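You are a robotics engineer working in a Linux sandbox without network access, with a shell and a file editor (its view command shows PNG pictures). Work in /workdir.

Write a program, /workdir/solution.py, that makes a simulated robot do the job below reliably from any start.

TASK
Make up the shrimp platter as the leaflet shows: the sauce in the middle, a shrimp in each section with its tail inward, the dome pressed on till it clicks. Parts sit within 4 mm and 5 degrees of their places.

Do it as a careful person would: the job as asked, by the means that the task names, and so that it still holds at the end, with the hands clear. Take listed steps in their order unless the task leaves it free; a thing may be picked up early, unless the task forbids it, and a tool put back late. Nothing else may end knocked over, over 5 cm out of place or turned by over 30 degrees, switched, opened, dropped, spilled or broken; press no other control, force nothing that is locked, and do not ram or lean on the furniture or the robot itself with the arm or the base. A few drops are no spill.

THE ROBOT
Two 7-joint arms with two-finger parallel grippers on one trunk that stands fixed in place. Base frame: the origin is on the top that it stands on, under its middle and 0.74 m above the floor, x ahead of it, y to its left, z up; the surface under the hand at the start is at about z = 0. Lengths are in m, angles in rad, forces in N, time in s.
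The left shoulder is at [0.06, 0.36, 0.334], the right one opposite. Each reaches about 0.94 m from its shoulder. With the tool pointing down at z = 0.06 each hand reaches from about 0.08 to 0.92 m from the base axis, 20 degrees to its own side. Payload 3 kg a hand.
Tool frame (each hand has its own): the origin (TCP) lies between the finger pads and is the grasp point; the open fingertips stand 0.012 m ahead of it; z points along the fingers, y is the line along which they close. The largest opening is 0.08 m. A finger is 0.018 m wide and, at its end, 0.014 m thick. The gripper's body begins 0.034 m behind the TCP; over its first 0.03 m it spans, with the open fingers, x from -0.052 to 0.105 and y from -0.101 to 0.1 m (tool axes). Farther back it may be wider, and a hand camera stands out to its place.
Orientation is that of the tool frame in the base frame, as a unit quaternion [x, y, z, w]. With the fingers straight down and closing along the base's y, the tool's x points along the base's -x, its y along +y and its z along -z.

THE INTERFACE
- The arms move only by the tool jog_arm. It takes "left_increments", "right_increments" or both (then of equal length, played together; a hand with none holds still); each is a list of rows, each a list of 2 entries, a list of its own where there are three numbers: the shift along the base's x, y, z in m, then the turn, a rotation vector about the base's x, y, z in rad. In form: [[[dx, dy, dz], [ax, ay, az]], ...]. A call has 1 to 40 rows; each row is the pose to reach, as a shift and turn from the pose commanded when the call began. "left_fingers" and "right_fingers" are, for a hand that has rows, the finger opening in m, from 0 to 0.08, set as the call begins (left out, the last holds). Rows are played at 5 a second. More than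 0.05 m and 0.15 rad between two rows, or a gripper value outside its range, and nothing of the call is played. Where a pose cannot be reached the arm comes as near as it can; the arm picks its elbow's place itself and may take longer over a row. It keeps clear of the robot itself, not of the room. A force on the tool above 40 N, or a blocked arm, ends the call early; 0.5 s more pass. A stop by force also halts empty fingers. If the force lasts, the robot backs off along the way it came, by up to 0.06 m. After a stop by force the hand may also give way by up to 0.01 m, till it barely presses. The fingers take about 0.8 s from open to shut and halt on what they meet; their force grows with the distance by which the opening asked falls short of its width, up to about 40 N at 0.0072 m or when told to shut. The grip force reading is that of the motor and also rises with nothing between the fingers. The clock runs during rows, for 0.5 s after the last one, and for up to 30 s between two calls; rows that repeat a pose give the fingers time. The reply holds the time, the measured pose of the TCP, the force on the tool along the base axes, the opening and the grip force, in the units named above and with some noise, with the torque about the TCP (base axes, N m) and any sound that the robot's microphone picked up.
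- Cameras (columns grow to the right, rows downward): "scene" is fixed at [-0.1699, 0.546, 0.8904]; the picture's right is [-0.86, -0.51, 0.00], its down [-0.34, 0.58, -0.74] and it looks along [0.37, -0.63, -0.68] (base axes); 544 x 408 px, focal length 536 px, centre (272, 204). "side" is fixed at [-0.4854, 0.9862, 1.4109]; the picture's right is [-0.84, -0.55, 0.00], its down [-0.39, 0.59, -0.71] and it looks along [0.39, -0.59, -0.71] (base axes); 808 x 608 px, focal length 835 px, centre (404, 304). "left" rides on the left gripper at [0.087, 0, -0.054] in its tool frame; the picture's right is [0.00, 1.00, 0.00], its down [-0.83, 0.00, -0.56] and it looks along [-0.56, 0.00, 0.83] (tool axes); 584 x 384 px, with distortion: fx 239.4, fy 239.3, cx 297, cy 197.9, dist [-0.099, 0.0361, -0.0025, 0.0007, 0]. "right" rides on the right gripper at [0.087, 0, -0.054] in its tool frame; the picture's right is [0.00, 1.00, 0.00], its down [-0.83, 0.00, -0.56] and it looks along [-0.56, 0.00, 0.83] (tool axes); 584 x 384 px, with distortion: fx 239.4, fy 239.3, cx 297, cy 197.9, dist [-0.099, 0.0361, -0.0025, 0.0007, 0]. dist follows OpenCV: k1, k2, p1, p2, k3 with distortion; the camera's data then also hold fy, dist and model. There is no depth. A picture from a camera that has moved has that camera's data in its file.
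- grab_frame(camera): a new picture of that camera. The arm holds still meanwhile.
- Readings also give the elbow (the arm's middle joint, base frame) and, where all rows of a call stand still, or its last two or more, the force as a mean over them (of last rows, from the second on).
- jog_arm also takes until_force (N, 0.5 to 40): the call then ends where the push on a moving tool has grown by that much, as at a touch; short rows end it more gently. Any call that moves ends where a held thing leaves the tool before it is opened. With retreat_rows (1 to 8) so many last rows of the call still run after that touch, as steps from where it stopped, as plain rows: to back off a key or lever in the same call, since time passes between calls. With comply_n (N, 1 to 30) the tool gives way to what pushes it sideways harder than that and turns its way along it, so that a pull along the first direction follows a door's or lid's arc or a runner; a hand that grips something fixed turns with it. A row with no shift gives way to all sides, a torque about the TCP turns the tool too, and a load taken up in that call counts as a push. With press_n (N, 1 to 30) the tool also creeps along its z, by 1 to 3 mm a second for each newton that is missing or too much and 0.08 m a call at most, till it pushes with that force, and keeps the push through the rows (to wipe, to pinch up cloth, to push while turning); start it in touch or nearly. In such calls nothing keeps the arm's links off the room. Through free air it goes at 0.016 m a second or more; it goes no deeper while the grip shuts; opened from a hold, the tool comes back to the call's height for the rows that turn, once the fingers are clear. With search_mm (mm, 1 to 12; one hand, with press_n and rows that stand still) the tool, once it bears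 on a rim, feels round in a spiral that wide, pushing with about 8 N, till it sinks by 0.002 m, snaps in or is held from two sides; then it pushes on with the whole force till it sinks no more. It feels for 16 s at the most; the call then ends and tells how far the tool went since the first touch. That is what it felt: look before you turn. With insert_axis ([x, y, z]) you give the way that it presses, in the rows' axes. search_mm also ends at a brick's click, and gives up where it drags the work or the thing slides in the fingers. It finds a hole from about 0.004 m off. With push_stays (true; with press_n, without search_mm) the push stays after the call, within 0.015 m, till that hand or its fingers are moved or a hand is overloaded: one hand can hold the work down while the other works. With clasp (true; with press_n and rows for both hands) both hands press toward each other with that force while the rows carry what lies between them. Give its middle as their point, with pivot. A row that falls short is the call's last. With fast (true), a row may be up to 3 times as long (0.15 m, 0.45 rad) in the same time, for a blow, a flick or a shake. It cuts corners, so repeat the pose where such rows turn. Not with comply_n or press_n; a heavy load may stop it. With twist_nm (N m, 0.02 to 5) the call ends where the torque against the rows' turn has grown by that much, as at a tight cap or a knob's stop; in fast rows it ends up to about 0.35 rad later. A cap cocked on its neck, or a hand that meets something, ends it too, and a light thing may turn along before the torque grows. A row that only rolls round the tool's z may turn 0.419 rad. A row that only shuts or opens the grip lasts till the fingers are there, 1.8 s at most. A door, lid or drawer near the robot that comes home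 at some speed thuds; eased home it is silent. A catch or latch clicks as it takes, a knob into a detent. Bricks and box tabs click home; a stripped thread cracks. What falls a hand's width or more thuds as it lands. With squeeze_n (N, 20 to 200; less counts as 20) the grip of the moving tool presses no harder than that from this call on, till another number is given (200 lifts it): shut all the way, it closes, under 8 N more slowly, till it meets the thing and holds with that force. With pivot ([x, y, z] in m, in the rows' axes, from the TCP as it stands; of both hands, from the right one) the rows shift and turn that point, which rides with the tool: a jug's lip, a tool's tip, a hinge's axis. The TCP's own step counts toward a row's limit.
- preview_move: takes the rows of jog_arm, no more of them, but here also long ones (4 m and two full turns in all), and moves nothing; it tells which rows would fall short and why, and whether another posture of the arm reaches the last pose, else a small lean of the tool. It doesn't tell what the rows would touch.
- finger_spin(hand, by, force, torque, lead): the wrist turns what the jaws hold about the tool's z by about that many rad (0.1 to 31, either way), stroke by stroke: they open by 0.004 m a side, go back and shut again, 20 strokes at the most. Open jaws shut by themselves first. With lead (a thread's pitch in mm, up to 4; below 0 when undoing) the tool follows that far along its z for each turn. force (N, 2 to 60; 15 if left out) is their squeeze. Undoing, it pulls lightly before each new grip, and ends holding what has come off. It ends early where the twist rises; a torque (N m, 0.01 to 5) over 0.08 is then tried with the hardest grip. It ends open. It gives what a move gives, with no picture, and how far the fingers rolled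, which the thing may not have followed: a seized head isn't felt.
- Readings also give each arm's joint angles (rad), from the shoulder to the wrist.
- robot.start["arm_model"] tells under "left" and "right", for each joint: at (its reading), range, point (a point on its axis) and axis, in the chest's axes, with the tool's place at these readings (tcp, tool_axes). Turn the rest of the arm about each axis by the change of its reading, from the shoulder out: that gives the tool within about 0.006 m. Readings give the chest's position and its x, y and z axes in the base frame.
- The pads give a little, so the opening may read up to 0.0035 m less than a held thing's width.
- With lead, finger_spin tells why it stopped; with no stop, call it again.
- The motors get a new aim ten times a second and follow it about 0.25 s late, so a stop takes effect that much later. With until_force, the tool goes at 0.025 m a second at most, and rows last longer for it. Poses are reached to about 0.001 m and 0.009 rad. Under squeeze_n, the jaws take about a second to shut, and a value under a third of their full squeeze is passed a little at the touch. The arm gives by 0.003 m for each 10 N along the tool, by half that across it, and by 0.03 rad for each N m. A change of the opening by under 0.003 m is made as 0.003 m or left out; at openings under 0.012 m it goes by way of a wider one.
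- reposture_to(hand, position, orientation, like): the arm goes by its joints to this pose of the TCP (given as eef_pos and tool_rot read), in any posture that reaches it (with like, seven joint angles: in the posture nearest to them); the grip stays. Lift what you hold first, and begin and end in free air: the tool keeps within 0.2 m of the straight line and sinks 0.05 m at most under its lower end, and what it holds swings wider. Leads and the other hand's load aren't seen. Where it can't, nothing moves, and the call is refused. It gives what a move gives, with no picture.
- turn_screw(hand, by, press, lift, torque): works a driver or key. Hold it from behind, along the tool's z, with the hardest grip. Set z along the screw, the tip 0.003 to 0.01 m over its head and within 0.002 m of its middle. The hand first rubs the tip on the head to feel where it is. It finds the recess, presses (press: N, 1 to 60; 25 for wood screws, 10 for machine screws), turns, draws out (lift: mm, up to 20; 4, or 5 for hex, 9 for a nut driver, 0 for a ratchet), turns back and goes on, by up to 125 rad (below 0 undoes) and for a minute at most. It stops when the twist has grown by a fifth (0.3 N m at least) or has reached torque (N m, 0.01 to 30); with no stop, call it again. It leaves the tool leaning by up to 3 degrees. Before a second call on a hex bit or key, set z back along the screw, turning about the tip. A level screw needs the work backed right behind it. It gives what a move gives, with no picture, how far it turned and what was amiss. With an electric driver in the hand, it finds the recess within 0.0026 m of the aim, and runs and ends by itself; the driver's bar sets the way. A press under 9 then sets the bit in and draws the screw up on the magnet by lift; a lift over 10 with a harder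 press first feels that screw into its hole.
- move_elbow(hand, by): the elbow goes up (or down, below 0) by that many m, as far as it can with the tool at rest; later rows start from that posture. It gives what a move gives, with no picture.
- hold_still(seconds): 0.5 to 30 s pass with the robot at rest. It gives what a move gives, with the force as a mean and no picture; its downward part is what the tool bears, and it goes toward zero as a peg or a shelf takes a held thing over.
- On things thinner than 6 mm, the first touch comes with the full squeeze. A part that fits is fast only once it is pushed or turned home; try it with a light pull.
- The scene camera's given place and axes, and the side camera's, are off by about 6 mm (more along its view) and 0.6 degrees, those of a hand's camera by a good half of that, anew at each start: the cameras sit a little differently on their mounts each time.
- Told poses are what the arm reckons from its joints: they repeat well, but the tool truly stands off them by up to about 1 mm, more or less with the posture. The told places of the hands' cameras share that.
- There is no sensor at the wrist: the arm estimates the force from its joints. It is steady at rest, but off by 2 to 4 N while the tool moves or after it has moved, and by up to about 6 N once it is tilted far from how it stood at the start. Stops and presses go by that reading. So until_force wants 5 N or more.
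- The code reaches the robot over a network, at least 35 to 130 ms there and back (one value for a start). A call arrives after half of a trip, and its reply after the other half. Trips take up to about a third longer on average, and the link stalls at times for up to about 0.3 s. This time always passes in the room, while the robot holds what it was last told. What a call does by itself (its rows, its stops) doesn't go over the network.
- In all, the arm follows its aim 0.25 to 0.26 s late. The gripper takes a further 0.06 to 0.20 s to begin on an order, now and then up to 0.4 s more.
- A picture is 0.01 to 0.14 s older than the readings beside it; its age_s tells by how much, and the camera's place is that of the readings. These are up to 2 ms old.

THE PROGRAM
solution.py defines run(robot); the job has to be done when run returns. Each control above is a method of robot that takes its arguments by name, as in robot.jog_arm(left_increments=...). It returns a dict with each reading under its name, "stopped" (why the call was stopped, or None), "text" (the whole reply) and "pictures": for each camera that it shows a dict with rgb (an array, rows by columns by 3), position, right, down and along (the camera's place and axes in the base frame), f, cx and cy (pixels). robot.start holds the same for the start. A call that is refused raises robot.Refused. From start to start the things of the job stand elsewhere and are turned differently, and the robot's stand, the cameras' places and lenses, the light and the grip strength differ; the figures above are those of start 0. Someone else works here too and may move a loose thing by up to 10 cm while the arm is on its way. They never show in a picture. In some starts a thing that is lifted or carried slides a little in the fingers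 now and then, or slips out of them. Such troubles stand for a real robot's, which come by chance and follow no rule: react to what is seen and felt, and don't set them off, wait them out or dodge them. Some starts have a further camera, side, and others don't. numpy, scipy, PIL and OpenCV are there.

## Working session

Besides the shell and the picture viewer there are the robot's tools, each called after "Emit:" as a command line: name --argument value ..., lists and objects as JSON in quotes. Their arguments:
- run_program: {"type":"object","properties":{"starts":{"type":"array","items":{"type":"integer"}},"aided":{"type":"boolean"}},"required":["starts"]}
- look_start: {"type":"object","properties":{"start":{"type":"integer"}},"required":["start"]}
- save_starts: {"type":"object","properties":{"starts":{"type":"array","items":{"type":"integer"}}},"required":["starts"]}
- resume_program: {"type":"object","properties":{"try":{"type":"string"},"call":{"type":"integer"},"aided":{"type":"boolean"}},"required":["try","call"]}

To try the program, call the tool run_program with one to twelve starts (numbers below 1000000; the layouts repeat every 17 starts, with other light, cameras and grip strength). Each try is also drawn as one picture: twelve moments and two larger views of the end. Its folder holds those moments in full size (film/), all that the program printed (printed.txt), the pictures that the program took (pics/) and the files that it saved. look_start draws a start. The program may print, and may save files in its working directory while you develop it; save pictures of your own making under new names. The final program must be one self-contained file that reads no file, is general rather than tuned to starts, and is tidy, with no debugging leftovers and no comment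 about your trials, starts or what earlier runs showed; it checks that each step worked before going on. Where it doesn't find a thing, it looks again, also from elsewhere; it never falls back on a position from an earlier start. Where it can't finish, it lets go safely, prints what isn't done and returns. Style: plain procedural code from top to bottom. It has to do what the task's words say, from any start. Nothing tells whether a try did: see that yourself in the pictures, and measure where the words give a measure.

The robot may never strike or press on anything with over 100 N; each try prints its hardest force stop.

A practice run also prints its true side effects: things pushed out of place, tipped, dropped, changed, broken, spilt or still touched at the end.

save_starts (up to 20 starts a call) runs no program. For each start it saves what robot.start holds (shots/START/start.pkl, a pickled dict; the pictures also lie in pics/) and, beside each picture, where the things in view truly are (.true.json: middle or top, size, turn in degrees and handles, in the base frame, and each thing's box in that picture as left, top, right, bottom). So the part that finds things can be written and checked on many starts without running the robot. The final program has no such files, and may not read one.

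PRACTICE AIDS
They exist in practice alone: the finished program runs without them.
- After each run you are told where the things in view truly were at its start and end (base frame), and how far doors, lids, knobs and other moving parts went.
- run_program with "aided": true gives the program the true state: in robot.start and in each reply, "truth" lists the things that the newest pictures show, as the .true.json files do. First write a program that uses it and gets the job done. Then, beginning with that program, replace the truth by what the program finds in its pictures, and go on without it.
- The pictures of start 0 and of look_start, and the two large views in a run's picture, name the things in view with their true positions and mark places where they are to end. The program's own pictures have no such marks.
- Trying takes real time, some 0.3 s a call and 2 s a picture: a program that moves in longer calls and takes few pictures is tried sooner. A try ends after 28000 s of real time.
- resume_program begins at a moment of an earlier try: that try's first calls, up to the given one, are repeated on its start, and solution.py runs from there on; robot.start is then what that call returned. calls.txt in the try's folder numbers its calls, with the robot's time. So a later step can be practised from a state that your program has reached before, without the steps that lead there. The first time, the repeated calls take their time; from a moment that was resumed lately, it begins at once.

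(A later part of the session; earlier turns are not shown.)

```bash
cd /workdir/dev && wc -l p*.py && cat p0_head.py p5_things.py
```

```text
   26 p0_head.py
  176 p1_arm.py
  159 p2_move.py
  193 p3_see.py
  198 p4_find.py
  231 p5_things.py
  247 p6_grip.py
  305 p7_job.py
   25 plan.py
   50 plat.py
   26 plat2.py
   25 probe.py
 1661 total
"""Makes up the shrimp platter: the sauce cup, then eight shrimps, then the dome.

Everything is found with the hand cameras. Lengths are in m, angles in rad, in the base frame.
"""
from types import SimpleNamespace

import cv2
import numpy as np
from numpy.linalg import norm
from scipy import ndimage
from scipy.optimize import least_squares
from scipy.spatial.distance import cdist
from scipy.spatial.transform import Rotation


ROUNDS = 15  # how often the table is looked over before the job is given up


class Trouble(Exception):
    """A step didn't work; the caller looks again and tries anew."""


class OutOfReach(Trouble):
    """No hand can get at a thing as it lies now."""


# ---------------------------------------------------------------- the things and their places

def grips(use, holds, pitches, follows=(0.26,), tilt=0, flips=(0, np.pi), clearance=0.002):
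    """Ways to take a thing. A hold is the point between the pads (mm, in the thing's axes), the direction in which
    they close (degrees), the opening to come with and the width there (mm), and its cost."""
    return [SimpleNamespace(use=use, point=np.array([x, y, z]) / 1000, opening=opening / 1000, width=width / 1000,
                            axes=about('z', np.radians(direction - 90)) @ about('x', tilt) @ pointing_down(flip),
                            pitch=np.radians(pitch), follow=follow, clearance=clearance, cost=cost + abs(pitch) / 12)
            for x, y, z, direction, opening, width, cost in holds
            for flip in flips for pitch in pitches for follow in follows]


def shrimp_grips(use, side):
    """With one finger in its hollow a shrimp is held exactly, and there is room to let go in a section.

    To take it off the platter the hand tilts, so that the outer finger gets over the rib. Holds on its head or over
    its length only fetch it from where that can't be done; out of a corner, the shut fingers drag it.
    """
    mirror = np.array([1, side, 1, side, 1, 1, 1])
    hollow, over_rib = mirror * [[(-3.5, 7, 7, 95, 30, 20, 0)], [(-3.5, 7, 7, 95, 27, 20, 1.5)]]
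    head = mirror * [(18, -14, 7, 0, 31, 21, 5.3), (18, -11, 7, 15, 31, 21, 5), (19, -10, 7, 30, 32, 23, 5),
                     (21, -9, 7, 45, 33, 24.5, 5.5), (19, -4, 7, 60, 35, 27, 5.5)]
    length = mirror * [(2, -6, 6, 150, 70, 53, 6), (4, -4, 6, 135, 68, 51, 6), (1, -7, 6, 165, 70, 53, 7)]
    narrow = mirror * [(18, -18, 7, 0, 26, 21, 6.5), (20, -15, 7, 15, 26, 21, 6.5), (16, -4, 7, 30, 28, 23, 6.5),
                       (20, -11, 7, 30, 28, 23, 6.5), (14, -1, 7, 45, 30, 25, 6.5), (22, -10, 7, 45, 29, 24, 6.5),
                       (12, 1, 7, 60, 33, 27.5, 6.5), (13, 1, 7, 75, 36, 31, 7), (9, 0, 6, 120, 55, 48, 7.5),
                       (10, 1, 6, 135, 57, 51, 7.5), (-21, -13, 3.5, 0, 19, 13, 8)]
    hooks = mirror * [(-10, -6.5, 18.5, 0, 0, 0, 5), (-8, -10, 18.5, 15, 0, 0, 5), (-11, -3, 18.5, -15, 0, 0, 5)]
    return (grips(use, hollow, (0, -8, 8, -16, 16), (0.26, 0.12, 0))
            + grips(use, over_rib, (0, -12, 12), [0.3], tilt=0.1, clearance=-0.001)
            + grips('fetch', hollow, (-24, 24, -36), (0.26, 0))
            + grips('fetch', [*head, *length], (0, -12, 12, -24, 24, -36), (0.26, 0), clearance=0.001)
            + grips('fetch', narrow, (0, -15, 15), (0.26, 0), clearance=0)
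            + grips('drag', hooks, [30], [0], flips=[np.pi * (side < 0)]))


def columns_of(shape):
    rings, middles = shape.rings, shape.rings.mean(1)
    return np.c_[middles[:, :2], rings[..., 2].max(1), norm(rings[:, 0] - middles, axis=1) + 0.001,
                 np.ptp(rings[..., 2], axis=1) / 2]


# For each kind: how it is spotted and fitted, the share of its outline that must show, the lean up to which it counts
# as level, the height at which it is carried, by how much and with what force at most the fingers squeeze it, its
# upright columns (x, y, top, radius, height of the rounding at the top), and its grips.
A_SHRIMP = SimpleNamespace(
    name='shrimp', side=1, spot=spot_shrimps, shapes=[SHRIMP], free=FREE, share=0.63, level=0.16, radius=0.034,
    middle=0.008, carried=0.052, squeeze=0.0035, force=20, columns=columns_of(SHRIMP), grips=shrimp_grips('place', 1))
AN_UPTURNED_SHRIMP = SimpleNamespace(**{**vars(A_SHRIMP), **dict(
    side=-1, shapes=[UPTURNED], level=0, columns=columns_of(UPTURNED),
    grips=shrimp_grips('fetch', -1) + grips('turn', [(18, 14, 7, 0, 31, 21, -2)], (25, 20), flips=[0]))})
A_CUP = SimpleNamespace(
    name='sauce cup', spot=spot_cup, shapes=[CUP_LID], free=ROUND, share=0.63, level=0.06, radius=0.04,
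    middle=0.018, carried=0.036, squeeze=0.004, force=20, columns=np.array([[0, 0, 0.038, 0.03, 0]]),
    grips=grips('place', [(0, 0, 21.5, turn, 76, 55, 0) for turn in range(0, 180, 20)], (0, -15, 15, -30)))
A_DOME = SimpleNamespace(
    name='dome', spot=spot_dome, shapes=[DOME_RIM, DOME_KNOB], free=ROUND, share=0.42, level=0.02, radius=0.135,
    middle=0.042, carried=0.055, squeeze=0.008, force=200,
    columns=np.array([[0, 0, 0.066, 0.132, 0], [0, 0, 0.086, 0.018, 0]]),
    grips=grips('place', [(0, 0, 71, turn, 56, 28, 0) for turn in range(0, 180, 30)], (0, -8, -16, 8)))


def things(job):
    return [job.cup, job.dome] + job.shrimps


def middle(thing):
    return placed(thing.pose, thing.kind.middle * UP)


def sections(job):
    """The poses in which the shrimps are to lie: head outward, tail inward."""
    return [level_pose(job.platter[:3] + about('z', yaw) @ [0.0865, 0.002, 0], 0.007, yaw)
            for yaw in job.platter[3] + np.arange(8) * np.pi / 4]


def off_centre(job, thing):
    return norm(middle(thing)[:2] - job.platter[:2])


def cup_is_in(job):
    return off_centre(job, job.cup) < 0.0028 and lean_of(job.cup.pose) < 0.06 and job.cup.pose[2] < 0.011


def shrimp_is_in(job, shrimp):
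    return shrimp.measured and shrimp.kind is A_SHRIMP and lean_of(shrimp.pose) < 0.07 and any(
        norm(middle(shrimp)[:2] - place[:2]) < 0.0025 and abs(wrap(shrimp.pose[3] - place[3])) < 0.055
        for place in sections(job))


def free_sections(job, shrimp):
    return [place for place in sections(job)
            if all(norm(other.pose[:2] - place[:2]) > 0.045 for other in job.shrimps if other is not shrimp)]


def ground(job, xy, without):
    """The height of what lies at these places, leaving out one thing."""
    local = xy - job.platter[:2]
    radius = norm(local, axis=-1)
    rib = abs(wrap(np.arctan2(local[..., 1], local[..., 0]) - job.platter[3] - np.pi / 8, np.pi / 4)) * radius < 0.003
    height = np.select([radius < 0.027, radius < 0.034, radius < 0.115, radius < 0.122, radius < 0.136],
                       [0.007, 0.02, 0.007 + 0.006 * rib, 0.024, 0.014], 0.008 * on_board(job.board, xy, 0.002))
    for thing in things(job):
        if thing is not without:
            tops, (radii, rounding) = placed(thing.pose, thing.kind.columns[:, :3]), thing.kind.columns[:, 3:].T
            inward = np.maximum(1 - ((xy[..., None, :] - tops[:, :2]) ** 2).sum(-1) / radii ** 2, 0)
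            height = np.maximum(height, ((tops[:, 2] - rounding * (1 - np.sqrt(inward))) * (inward > 0)).max(-1))
    return height


def fit_thing(job, pictures, thing, guess):
    """Fits a thing's outline from a guess: share, kind and pose. One that lies level is set on what is under it."""
    kind = guess.kind
    pose, share = fit(pictures, kind.shapes, guess.pose, kind.free, (12, 8, 5, 3, 2))
    under = ground(job, placed(pose, kind.columns[:, :3])[:, :2], thing)
    rest = under[abs(under - pose[2]).argmin()]
    if lean_of(pose) < kind.level * (1 if np.ptp(under) == 0 else 0.5) and abs(rest - pose[2]) < 0.004:
        flat = [entry for entry in kind.free if entry in FLAT]
        pose, share = fit(pictures, kind.shapes, level_pose(pose, rest, pose[3]), flat, (4, 2))
    if kind.name == 'shrimp':
        body = placed(pose, kind.shapes[0].rings.mean(1))[None]
        share *= min(1, max(pixels(picture.free, project(picture, body)).mean() for picture in pictures) / 0.6)
    likely = -0.008 < pose[2] < under.max() + 0.015 + 0.03 * (kind is A_DOME) and lean_of(pose) < 1
    return share * likely, kind, pose


def without_others(job, pictures, shrimp=None):
    """The pictures with the cup and the measured shrimps masked out: they hide the edges of a shrimp beside them."""
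    others = [job.cup] + [other for other in job.shrimps if other.measured and other is not shrimp]
    masked = []
    for picture in pictures:
        free = np.ones_like(picture.free)
        for other in others:
            rings = project(picture, placed(other.pose, other.kind.shapes[0].rings)).round().astype(np.int32)
            for pair in zip(rings, rings[1:]):
                cv2.fillConvexPoly(free, cv2.convexHull(np.concatenate(pair)), 0)
        masked.append(SimpleNamespace(**{**vars(picture), 'free': picture.free * cv2.erode(free, np.ones((7, 7)))}))
    return masked


def locate(job, pictures, thing):
    """Finds a thing anew in close pictures, where it was or near by."""
    if thing.kind.name == 'shrimp':
        pictures = without_others(job, pictures, thing)
    found = [fit_thing(job, pictures, thing, thing)]
    if found[0][0] < 0.78:
        cells = grid(thing.pose[:2], [0.11 + thing.kind.radius] * 2, TABLE_CELL)
        others = [other for other in job.shrimps + [job.cup] if other is not thing and thing.kind.name == 'shrimp']
        found += [fit_thing(job, pictures, thing, guess) for guess in thing.kind.spot(job, pictures, cells)
                  if all(norm((guess.pose - other.pose)[:2]) > 0.022 for other in others)]
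    share, kind, pose = max(found, key=lambda entry: entry[0])
    thing.measured = share > kind.share
    if not thing.measured:
        raise Trouble(f'the {kind.name} is not where it was seen')
    thing.kind, thing.pose = kind, pose


def locate_platter(job, pictures):
    """Checks that the platter still stands where it did; views from several sides refine its place."""
    pose, share = fit(pictures, [PLATTER], job.platter, ACROSS, (5, 3, 2))
    if share < 0.3 or norm(pose[:2] - job.platter[:2]) > 0.006:
        raise Trouble('the platter is not where it was seen')
    if len(pictures) > 1:
        job.platter = pose


def look_at_platter(job, hand):
    toward = np.arctan2(*(job.platter[:3] - shoulder(hand))[1::-1])
    pictures = []
    for turn, pitch, height in ((-1.4, -0.35, 0.25), (0, -0.45, 0.21), (1.4, -0.35, 0.25)):
        camera = job.platter[:3] + about('z', toward + turn) @ [-0.015 - 0.12 * height, 0, height]
        pictures += look_from(job, hand, camera, toward + turn, pitch)
    return pictures


def check_platter(job, pictures):
    """Measures the platter and all that lies on it; the later searches are for shrimps that touch others."""
    if not pictures:
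        raise Trouble('no view of the platter can be had')
    locate_platter(job, pictures)
    job.platter[3] = section_angle(pictures, job.platter)
    if off_centre(job, job.cup) < 0.13:
        locate(job, pictures, job.cup)
    elsewhere, job.shrimps = [shrimp for shrimp in job.shrimps if off_centre(job, shrimp) > 0.12], []
    cells = grid(job.platter[:2], (0.18, 0.18), TABLE_CELL)
    for least in (0.85, 0.55, 0.55):
        for shrimp in spot_shrimps(job, without_others(job, pictures), cells, least):
            if 0.02 < off_centre(job, shrimp) < 0.14 and len(job.shrimps) < 8:
                share, _, shrimp.pose = fit_thing(job, without_others(job, pictures), shrimp, shrimp)
                shrimp.measured = share > shrimp.kind.share
                job.shrimps += [shrimp] * int(shrimp.measured)
    job.shrimps += [shrimp for shrimp in elsewhere
                    if all(norm((shrimp.pose - other.pose)[:2]) > 0.015 for other in job.shrimps)]
    del job.shrimps[8:]


def look_over_table(job):
    """Finds the leaflet and the dome in wide views, which it returns; each time it looks from other places."""
    pictures = []
    for hand, side in SIDE.items():
        for x, y, z, yaw, pitch in ((0.38, 0.1, 0.45, 0, -0.35), (0.36, 0.44, 0.45, 0, -0.35), (0.2, 0.15, 0.4, -0.5, -0.6)):
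            change = job.random.uniform(-1, 1, 4) * [0.03, 0.05, 0.02, 0.3] * (job.looks > 0)
            pictures += look_from(job, hand, [x, y * side, z] + change[:3], yaw * side + change[3], pitch)
    job.looks += 1
    job.leaflet = find_leaflet(job, pictures) or job.leaflet
    domes = [dome for dome in spot_dome(job, pictures, TABLE)
             if fit(pictures, A_DOME.shapes, dome.pose, ROUND)[1] > 0.48]
    if not domes:
        raise Trouble('the dome is not seen')
    job.dome = domes[0]
    return pictures


def find_the_rest(job, pictures):
    """Finds the platter, the board, the cup and the shrimps."""
    job.platter = spot_platter(job, pictures)
    job.board = find_board(job, pictures) or job.board
    cups = spot_cup(job, pictures, TABLE)
    if not (cups and job.board):
        raise Trouble('the sauce cup or the cutting board is not seen')
    job.cup = cups[0]
    close = look_at_platter(job, 'right') + look_at_platter(job, 'left')
    job.platter = calibrate(job, pictures + close, job.platter)
    spots = spot_shrimps(job, pictures, TABLE, 0.6, 0.8)
    for spot in spots:
        spot.score += fit(pictures, spot.kind.shapes, spot.pose, FREE, (4, 3, 2))[1]
    job.shrimps = sorted((spot for spot in spots if spot.score > 1.3), key=lambda spot: -spot.score)
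    check_platter(job, close)
    job.clutter = find_clutter(job, pictures)
```

```bash
cd /workdir/dev && cat p6_grip.py p7_job.py
```

```text
# ---------------------------------------------------------------- taking and setting down

def cluttered(job, xy):
    return pixels(job.clutter.astype(np.float32), ((xy - TABLE[0, 0]) / TABLE_CELL)[None, :, ::-1])[0] > 0.5


def hand_points(grip):
    """Points on the underside of the hand, in its axes: first those of the fingertips, then the others."""
    tips = [[x, s * y, 0.012] for s in (-1, 1) for x in np.linspace(-0.009, 0.009, 5)
            for y in np.linspace(grip.width / 2, grip.opening / 2 + 0.014, 7)]
    flanks = [[x, s * (grip.opening / 2 + out), z] for s in (-1, 1) for x in (-0.01, 0.01)
              for out, z in ((0.018, 0), (0.026, -0.012))]
    body = [[x, y, -0.034] for x in (-0.02, 0.02) for y in np.linspace(-0.1, 0.1, 11)]
    body += [[x, y, -0.037] for x in (-0.05, 0.06, 0.08, 0.1) for y in (-0.02, 0, 0.02)]
    return np.array(tips), np.array(flanks + body)


def tool_for(pose, grip):
    """The tool's pose for a grip on a thing at this pose; it follows the thing's lean, sideways only so far."""
    axes = (about('z', pose[3]) if grip.use in ('turn', 'drag') else axes_of(pose)) @ grip.axes
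    roll = np.arctan(axes[2, 1] / axes[2, 2])
    axes = axes @ about('x', np.clip(roll, -grip.follow, grip.follow) - roll) @ about('y', -grip.pitch)
    return placed(pose, grip.point) - 0.0085 * axes[:, 2], axes


def rise_for(job, thing, points, clearance):
    """By how much points must be raised to clear all but one thing."""
    return max(0, (ground(job, points[:, :2], thing) + clearance - points[:, 2]).max())


def grip_place(job, thing, grip):
    """The tool's pose for a grip, raised off what lies under it, and what the grip costs there."""
    p, R = tool_for(thing.pose, grip)
    tips, body = (p + points @ R.T for points in hand_points(grip))
    rise = rise_for(job, thing, tips, grip.clearance)
    if rise > 0.008 or rise_for(job, thing, body, 0.003) > rise:
        return p, R, np.inf
    low = np.r_[tips, body][np.r_[tips, body][:, 2] < 0.038]
    askew = abs((R.T @ axes_of(thing.pose) @ grip.axes)[1, 2])
    cost = grip.cost + 600 * rise + 20 * (rise > 0.004) + 400 * askew * grip.width
    return p + rise * UP, R, cost + 4 * cluttered(job, np.r_[low[:, :2], [p[:2]]]).any()


def doubt(tried, hand, p, R):
    """A cost for a grip that is like those which were tried before."""
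    return sum(1 + 2 * (hand == hand0 and np.trace(R0.T @ R) > 2.99)
               for hand0, p0, R0 in tried if norm(p - p0) < 0.012 and abs(R[:, 1] @ R0[:, 1]) > 0.98)


def choose_grip(job, thing, onward, tried):
    """The easiest hand, grip and posture to take a thing with; onward tells what it costs to go on from there."""
    options = sorted(((*grip_place(job, thing, grip), grip) for grip in thing.kind.grips), key=lambda option: option[2])
    least, best = np.inf, None
    for p, R, cost, grip in options:
        if cost >= least:
            break
        for hand in SIDE:
            effort, q = approach_posture(job, hand, p, R, -0.07 * R[:, 2])
            total = cost + effort + doubt(tried, hand, p, R)
            if total < least:
                total += 0.1 * abs(q - joints(job, hand)).max() + onward(hand, grip, q)
                if total < least:
                    least, best = total, (hand, grip, q)
    if best is None:
        job.tried = tried + [(None, thing.pose[:3], np.eye(3))] * 3
        raise OutOfReach(f'no hand can get at the {thing.kind.name}')
    return best


def shift_of(kind, pose, earlier):
    return norm(placed(pose, kind.columns[:, :3]) - placed(earlier, kind.columns[:, :3]), axis=1).max()


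def come_over(job, thing, onward):
    """Brings a hand over a thing, till two looks in a row agree on how it lies."""
    tried, pictures, changed = job.tried, [], True
    for _ in range(8):
        if changed:
            hand, grip, q = choose_grip(job, thing, onward, tried)
        p, R, cost = grip_place(job, thing, grip)
        job.tried = tried + [(hand, p, R)]
        go_to(job, hand, p - (0.07 if changed else 0.045) * R[:, 2], R, q if changed else joints(job, hand), grip.opening)
        kind, earlier, close = thing.kind, thing.pose, not changed
        pictures.append(take_picture(job, hand))
        locate(job, pictures[-1:], thing)
        if thing.kind is not kind or norm((thing.pose - earlier)[:2]) > 0.006:
            pictures = pictures[-1:]
        elif len(pictures) > 1 and lean_of(thing.pose) + lean_of(earlier) > 0:
            locate(job, pictures[-4:], thing)
        changed = (thing.kind is not kind or shift_of(kind, thing.pose, earlier) > 0.009 or norm((thing.pose - earlier)[4:]) > 0.1
                   or grip_place(job, thing, grip)[2] > cost + 2)
        if close and not changed and len(pictures) > 1:
            return hand, grip
    raise Trouble(f'the {thing.kind.name} does not lie still')


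def pinch(job, hand, grip, kind):
    """Asks the fingers to shut a little past the thing's width; returns that opening, or None if they meet nothing."""
    for narrower in (0, 0.0031, 0.0062)[:1 if grip.use == 'place' else 3]:
        asked = grip.width - kind.squeeze - narrower
        if set_fingers(job, hand, asked, squeeze_n=kind.force) - asked > 0.4 * kind.squeeze:
            return asked
    return None


def drag_way(shrimp):
    return 0.055 * shrimp.kind.side * about('z', shrimp.pose[3])[:, 1]


def drag(job, hand, shrimp):
    """Pulls a shrimp along the table with the fingertips that dip into its hollow."""
    p, R = tool_pose(job, hand)
    slide(job, hand, p + drag_way(shrimp), R, step=0.004, until_force=8)
    shrimp.pose = level_pose(shrimp.pose[:3] + 0.85 * (tool_pose(job, hand)[0] - p), *shrimp.pose[2:4])


def take(job, thing, onward):
    """Grips a thing where it lies."""
    for _ in range(4):
        hand, grip = come_over(job, thing, onward)
        p, R, _ = grip_place(job, thing, grip)
        if not in_reach(job, hand, p, R):
            continue
        slide(job, hand, p - 0.018 * R[:, 2], R, step=0.005, until_force=8)
        if not job.now['stopped'] and feel_down(job, hand, p, R) < 0.003:
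            if grip.use == 'drag':
                drag(job, hand, thing)
            elif asked := pinch(job, hand, grip, thing.kind):
                job.held = SimpleNamespace(
                    thing=thing, hand=hand, grip=grip, asked=asked, gap=job.now[hand + '_finger_gap'], given_up=False,
                    taken=(p, R), inside=(tool_pose(job, hand), thing.pose))
                return job.held
            else:
                set_fingers(job, hand, grip.opening)
        draw_back(job, hand, 0.05)
    raise Trouble(f'the {thing.kind.name} could not be gripped')


def has_slipped(job):
    held = job.held
    return job.now[held.hand + '_finger_gap'] - held.asked < 0.3 * (held.gap - held.asked)


def follow_hold(job, picture=None):
    """Checks the hold and sets the held thing's pose from the tool's, and from a picture: it may have slid."""
    held, kind = job.held, job.held.thing.kind
    if has_slipped(job) and not held.given_up:
        raise Trouble(f'the {kind.name} has slipped out of the fingers')
    (p0, R0), pose = held.inside
    p, R = tool_pose(job, held.hand)
    axes = R @ R0.T @ axes_of(pose)
    lean = np.cross(UP, axes[:, 2]) / np.sinc(np.arccos(min(axes[2, 2], 1)) / np.pi)
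    level = Rotation.from_rotvec(-lean).as_matrix() @ axes
    pose = np.r_[p + R @ R0.T @ (pose[:3] - p0), np.arctan2(level[1, 0], level[0, 0]), lean[:2]]
    if picture is not None:
        seen, share = fit([picture], kind.shapes[:1], pose, kind.free, (16, 10, 6, 3, 2))
        if share > 0.7 and shift_of(kind, seen, pose) > 0.0025:
            pose = seen
    held.thing.pose, held.inside = pose, ((p, R), pose)


def lift(job):
    (p, R), thing = job.held.taken, job.held.thing
    back = 0.2 * UP - 0.8 * R[:, 2]
    slide(job, job.held.hand, p + back / back[2] * max(0.02, thing.kind.carried - thing.pose[2]), R, step=0.008)
    follow_hold(job)


def level_way(job, hand, q, goal, axes, radius):
    """The cost and the postures of a low, even way to a pose of the tool, for a load of this radius."""
    p, R = link_frames(hand, q)[-1]
    turn = axes @ R.T
    yaw = np.arctan2(turn[1, 0] - turn[0, 1], turn[0, 0] + turn[1, 1])
    rest = Rotation.from_matrix(R.T @ about('z', -yaw) @ axes).as_rotvec()
    best = (np.inf, None)
    for bend in (0, 0.15, -0.15, 0.3, -0.3):
        for turn in (yaw, yaw - 2 * np.pi * np.sign(yaw)):
            parts = np.linspace(0, 1, int(max(norm(goal - p) / 0.06, abs(turn) / 0.4, norm(rest) / 0.2)) + 2)[1:, None]
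            points = p + parts * (goal - p) + bend * np.sin(np.pi * parts) * np.cross(UP, goal - p)
            way = [q]
            for (part,), point in zip(parts, points):
                between = about('z', turn * part) @ R @ Rotation.from_rotvec(rest * part).as_matrix()
                way.append(easiest_posture(job, hand, point, between, way[-1])[1])
                if way[-1] is None:
                    break
            else:
                gap = np.minimum(beside_feet(points), room_gap(job, points * [1, 1, 0] + 0.04 * UP)).min() - radius
                cost = strain(job, hand, np.array(way[1:])).mean() + 0.1 * abs(turn) + 200 * max(0.015 - gap, 0)
                if cost < best[0]:
                    best = cost, way[1:]
        if best[0] < 1:
            break
    return best


def carry(job, p, R, q):
    """Carries the held thing low and gently; if there is no such way, the arm swings to the posture q."""
    held = job.held
    way = level_way(job, held.hand, joints(job, held.hand), p, R, held.thing.kind.radius)[1]
    if way:
        make_room(job, held.hand, way)
        for q in way:
            turn_joints(job, held.hand, q)
            follow_hold(job)
    elif q is None:
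        raise Trouble(f'there is no way to carry the {held.thing.kind.name}')
    go_to(job, held.hand, p, R, joints(job, held.hand) if way else q)
    follow_hold(job)


def carry_over(job, place, q):
    held = job.held
    carry(job, *tool_for(level_pose(place, held.thing.kind.carried, place[3]), held.grip), q)


def look_at_load(job):
    """Over the platter: checks its place and the load; the fingers hide too much of a shrimp to measure it."""
    picture = take_picture(job, job.held.hand)
    follow_hold(job, None if job.held.thing.kind is A_SHRIMP else picture)
    locate_platter(job, [picture])


def tool_to_place(job, place):
    """The tool's pose that brings the held thing to a place, or as low over it as the fingertips allow."""
    held = job.held
    p, R = tool_pose(job, held.hand)
    turn = axes_of(place) @ axes_of(held.thing.pose).T
    p, R = place[:3] + turn @ (p - held.thing.pose[:3]), turn @ R
    return p + rise_for(job, held.thing, p + hand_points(held.grip)[0] @ R.T, 0.001) * UP, R


def lower(job, p, R):
    """Lowers the held thing till it is at the pose or touches close over it."""
    hand = job.held.hand
    slide(job, hand, p + 0.015 * UP, R, step=0.006, until_force=8)
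    for _ in range(2):
        follow_hold(job)
        if feel_down(job, hand, p, R) < 0.008:
            return follow_hold(job)
    raise Trouble(f'something is in the way of the {job.held.thing.kind.name}')


def release(job, opening):
    hand = job.held.hand
    set_fingers(job, hand, opening)
    job.held = None
    draw_back(job, hand, 0.06)
# ---------------------------------------------------------------- the job

def easiest_place(job, hand, grip, poses):
    """Of some poses for a held thing, the one that the hand sets it down in most easily: cost, pose, posture."""
    best = (np.inf, None, None)
    for pose in poses:
        p, R = tool_for(pose, grip)
        if not rise_for(job, job.held and job.held.thing, p + hand_points(grip)[1][8:] @ R.T, -0.002):
            cost, q = approach_posture(job, hand, p, R, 0.06 * UP)
            if cost < best[0]:
                best = cost, pose, q
    return best


def check_placed(job, hand, thing):
    picture = take_picture(job, hand)
    locate_platter(job, [picture])
    locate(job, [picture], thing)


def put_cup(job):
    """The sauce cup goes into the well in the middle."""
    cup = job.cup
    for _ in range(4):
        if cup_is_in(job):
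            break
        wells = [level_pose(job.platter, 0.007, yaw) for yaw in np.arange(8) * np.pi / 4]
        held = take(job, cup, lambda hand, grip, q: easiest_place(job, hand, grip, wells[::2])[0])
        lift(job)
        cost, well, q = easiest_place(job, held.hand, held.grip, wells)
        carry_over(job, well, q)
        look_at_load(job)
        lower(job, *tool_to_place(job, level_pose(job.platter, 0.0065, cup.pose[3])))
        release(job, held.grip.opening)
        check_placed(job, held.hand, cup)
    if not cup_is_in(job):
        raise Trouble('the sauce cup does not sit in the middle')


def lay_in_section(job, place, q):
    held = job.held
    carry_over(job, place, q)
    look_at_load(job)
    lower(job, *tool_to_place(job, min(sections(job), key=lambda section: norm((section - place)[:2]))))
    release(job, 0.026)
    check_placed(job, held.hand, held.thing)


def free_spots(job):
    """Level spots with nothing near them, those between the board's middle and the table's first."""
    around = grid((0, 0), (0.05, 0.05), 0.01).reshape(-1, 2)
    spots = grid((0.32, 0), (0.1, 0.4), 0.02).reshape(-1, 2)
    heights = ground(job, spots[:, None] + around, job.held.thing)
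    free = (np.ptp(heights, axis=1) == 0) & (heights[:, 0] < 0.01) & ~cluttered(job, spots)
    return sorted(np.c_[spots, heights[:, 0]][free], key=lambda spot: norm(spot[:2] - job.board.middle / 2 - [0.16, 0]))[::3]


def lay_aside(job):
    """Lays the held shrimp flat on a free spot, where it is easy to get at."""
    held, shrimp = job.held, job.held.thing
    for spot in free_spots(job):
        yaws = job.random.uniform(0, np.pi / 4) + np.arange(8) * np.pi / 4
        poses = [level_pose(spot, spot[2], yaw) for yaw in yaws]
        handy = [pose for pose in poses if any(easiest_place(job, held.hand, grip, [pose])[0] < 2
                                               for grip in shrimp.kind.grips if grip.use == 'turn')]
        cost, pose, q = easiest_place(job, held.hand, held.grip, handy or poses)
        if cost < 3:
            break
    else:
        raise Trouble('there is no free spot to lay a shrimp on')
    carry_over(job, pose, q)
    p, R = tool_pose(job, held.hand)
    points = np.r_[placed(shrimp.pose, shrimp.kind.shapes[0].rings.reshape(-1, 3)), p + hand_points(held.grip)[0] @ R.T]
    lower(job, p + (pose[2] + 0.001 - points[:, 2].min()) * UP, R)
    release(job, held.grip.opening)
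    shrimp.pose = pose


def turn_over(job):
    """Turns the held shrimp on past its edge, low over a free spot, and lets it tip onto its right side."""
    held, hand = job.held, job.held.hand
    underside = np.array([[0, 0, -1], [0.8, 0, -0.6], [-0.8, 0, -0.6], [0, 0.8, -0.6], [0, -0.8, -0.6]])
    options = []
    for spot in free_spots(job)[:12]:
        for yaw in np.arange(12) * np.pi / 6:
            p, R = spot + 0.058 * UP, pointing_down(yaw, -1.53)
            cost, q = approach_posture(job, hand, p, R, 0.07 * UP)
            if cost < np.inf:
                P = ball_places(hand, q) - 0.07 * UP
                low = (P[:, None] + underside * BALLS[:, 3, None, None])[P[:, 2] < 0.2].reshape(-1, 3)
                if not (rise_for(job, held.thing, low, 0.003) or cluttered(job, low[:, :2]).any() or low[:, 1].min() < -0.6):
                    options.append((cost + 0.4 * norm(q - joints(job, hand)), p, R, q))
    if not options:
        raise Trouble('there is no room to turn a shrimp over')
    _, p, R, q = min(options, key=lambda option: option[0])
    carry(job, p + 0.07 * UP, R, q)
    slide(job, hand, p, R, step=0.005, until_force=10)
    set_fingers(job, hand, 0.04)
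    job.held = None
    slide(job, hand, p + 0.09 * UP, R)
    shrimp = held.thing
    shrimp.kind, shrimp.pose = A_SHRIMP, level_pose(p, p[2] - 0.058, np.arctan2(R[1, 2], R[0, 2]) - np.pi / 2)


def can_be_dragged(job, shrimp):
    ahead = placed(shrimp.pose, shrimp.kind.columns[:, :3]) + drag_way(shrimp)
    return (off_centre(job, shrimp) > 0.15 and on_table(job, ahead[None, :, :2]).all()
            and ground(job, ahead[:, :2], shrimp).max() < shrimp.pose[2] + 0.003)


def put_shrimp(job, shrimp):
    """Takes a shrimp and brings it one step on: into a section if the grip allows that."""
    places, known = free_sections(job, shrimp), {}

    def best_section(hand, grip):
        key = hand, grip.pitch, grip.axes.tobytes()
        if grip.use == 'place' and key not in known:
            known[key] = easiest_place(job, hand, grip, places)
        return known[key] if grip.use == 'place' else (np.inf, None, None)

    def onward(hand, grip, q):
        if grip.use == 'drag' and not can_be_dragged(job, shrimp):
            return np.inf
        return min(best_section(hand, grip)[0], 4) * (grip.use != 'turn')
    held = take(job, shrimp, onward)
    lift(job)
    cost, place, q = best_section(held.hand, held.grip)
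    up_in_hand = axes_of(shrimp.pose)[:, 2] @ tool_pose(job, held.hand)[1]
    if held.grip.use == 'turn':
        turn_over(job)
    elif cost < np.inf and up_in_hand @ tool_for(place, held.grip)[1][2] > np.cos(0.14):
        lay_in_section(job, place, q)
    else:
        lay_aside(job)


def turn_of(job, shrimp):
    """Shrimps astray on the platter go first, then the others from the board's middle out, the stubborn ones last."""
    tries = sum(norm(p[:2] - shrimp.pose[:2]) < 0.03 for _, p, _ in job.tried)
    astray = shrimp.measured and off_centre(job, shrimp) < 0.16
    return tries // 3, not astray, off_centre(job, shrimp) < 0.16, norm(shrimp.pose[:2] - job.board.middle)


def put_shrimps(job):
    """A shrimp goes into each section; then all of them and the cup are measured from several sides."""
    checked = True
    for _ in range(24):
        loose = [shrimp for shrimp in job.shrimps if not shrimp_is_in(job, shrimp)]
        if loose:
            checked = False
            try:
                put_shrimp(job, min(loose, key=lambda shrimp: turn_of(job, shrimp)))
            except OutOfReach:
                if len(loose) == 1:
                    raise
        elif not checked:
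            check_platter(job, look_at_platter(job, 'left') + look_at_platter(job, 'right'))
            put_cup(job)
            checked = True
        elif len(job.shrimps) == 8:
            return
        else:
            raise Trouble(f'only {len(job.shrimps)} shrimps are seen')
    raise Trouble('the shrimps do not come to lie in their places')


def dome_way(job, hand, q, place):
    """The cost of carrying the dome from a posture to over a place, and the tool's pose there."""
    R = link_frames(hand, q)[-1][1]
    p = level_pose(place, A_DOME.carried + 0.071)[:3] - 0.0085 * R[:, 2]
    best = (np.inf, p, R)
    for turn in (0, -0.6, 0.6, -1.2, 1.2):
        cost = level_way(job, hand, q, p, about('z', turn) @ R, A_DOME.radius)[0]
        if cost < best[0]:
            best = cost, p, about('z', turn) @ R
        if cost < 1:
            break
    return best


def take_dome(job, place):
    take(job, job.dome, lambda hand, grip, q: dome_way(job, hand, q, place)[0])


def carry_dome(job, place):
    """Lifts the held dome, levels it and carries it over a place."""
    hand, dome = job.held.hand, job.dome
    if dome.pose[2] < A_DOME.carried - 0.015:
        lift(job)
    slide(job, hand, *tool_to_place(job, level_pose(dome.pose, A_DOME.carried, dome.pose[3])))
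    follow_hold(job)
    carry(job, *dome_way(job, hand, joints(job, hand), place)[1:], None)


def put_dome_back(job):
    carry_dome(job, job.dome_place)
    lower(job, *tool_to_place(job, level_pose(job.dome_place, 0, job.dome.pose[3])))


def dome_sits(job, height):
    return off_centre(job, job.dome) < 0.004 and lean_of(job.dome.pose) < 0.04 and job.dome.pose[2] < height


def set_dome_on(job):
    """The dome goes on the filled platter and stays in the hand."""
    job.dome_place = job.dome.pose
    take_dome(job, job.platter)
    carry_dome(job, job.platter)
    look_at_load(job)
    lower(job, *tool_to_place(job, level_pose(job.platter, 0.014, job.dome.pose[3])))


def press_dome(job):
    """Presses the held dome down till it clicks, lets go and looks at how it sits."""
    held = job.held
    p, R = tool_pose(job, held.hand)
    for force in (26, 30):
        if not job.clicked:
            command(job, 'jog_arm', **still_rows(held.hand, 15), press_n=force, insert_axis=[0, 0, -1])
            job.clicked = 'snap' in job.now.get('heard', '')
    slide(job, held.hand, p, R)
    release(job, held.grip.opening)
    locate(job, [take_picture(job, held.hand)], job.dome)
    if not (job.clicked and dome_sits(job, 0.018)):
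        raise Trouble('the dome has not clicked home')


def put_back(job):
    """Brings the held cup or shrimp back to where it was taken; one that dangles is let go a little higher."""
    held = job.held
    p, R = tool_pose(job, held.hand)
    slide(job, held.hand, p + max(0.07 - p[2], 0.002) * UP, R, step=0.008)
    p, R = held.taken
    carry(job, p - 0.07 * R[:, 2], R, approach_posture(job, held.hand, p, R, -0.07 * R[:, 2])[1])
    feel_down(job, held.hand, p - 0.025 * held.given_up * R[:, 2], R)


def let_go(job):
    """Puts back what a hand holds, and lifts both hands. A shrimp that has slipped may still hang on a finger."""
    held = job.held
    if held is not None:
        command(job, 'hold_still', seconds=0.5)
        held.given_up = has_slipped(job)
        try:
            if held.thing.kind.name == 'shrimp' or not held.given_up:
                (put_dome_back if held.thing is job.dome else put_back)(job)
        except (Trouble, job.robot.Refused):
            p, R = tool_pose(job, held.hand)
            if not has_slipped(job):
                feel_down(job, held.hand, np.r_[p[:2], 0.02], R)
        release(job, held.grip.opening)
    for hand in SIDE:
        height = tool_pose(job, hand)[0][2]
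        if height < 0.14:
            draw_back(job, hand, 0.15 - height)


def still_to_do(job):
    """The steps that aren't done, as far as is known."""
    steps = []
    if job.platter is None or job.cup is None or not cup_is_in(job):
        steps.append('the sauce cup is not in the middle')
    placed_right = sum(shrimp_is_in(job, shrimp) for shrimp in job.shrimps)
    if placed_right < 8:
        steps.append(f'{8 - placed_right} of the sections lack a shrimp that lies right')
    return steps + ['the dome is not pressed home']


def raise_hands(job):
    """Brings both hands up and back from the leaflet, whose place isn't known yet."""
    for hand, side in SIDE.items():
        p, R = tool_pose(job, hand)
        slide(job, hand, np.array([0.42, side * max(0.25, side * p[1]), 0.4]), R, step=0.04)


def make_up_platter(job):
    """Does what is left of the job, as the table looks now."""
    pictures = look_over_table(job)
    if job.dome_place is not None and off_centre(job, job.dome) < 0.26:
        take_dome(job, job.dome_place)
        if not dome_sits(job, 0.022):
            raise Trouble('the dome lies askew')
    else:
        find_the_rest(job, pictures)
        put_cup(job)
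        put_shrimps(job)
        set_dome_on(job)
    press_dome(job)


def run(robot):
    job = SimpleNamespace(robot=robot, now=robot.start, random=np.random.default_rng(0), looks=0, tried=[],
                          wood={}, mount={hand: np.zeros(6) for hand in SIDE}, held=None, clicked=False,
                          platter=None, board=None, cup=None, shrimps=[], dome=None, dome_place=None,
                          leaflet=SimpleNamespace(foot=np.array([0.48, 0, 0]), yaw=0.0, half_width=1.0))
    raise_hands(job)
    for _ in range(ROUNDS):
        try:
            make_up_platter(job)
            print('The shrimp platter is made up and its dome has clicked home.')
            return
        except (Trouble, robot.Refused) as trouble:
            print(f'{trouble}; looking again')
            let_go(job)
    print('Not done:', '; '.join(still_to_do(job)))
```

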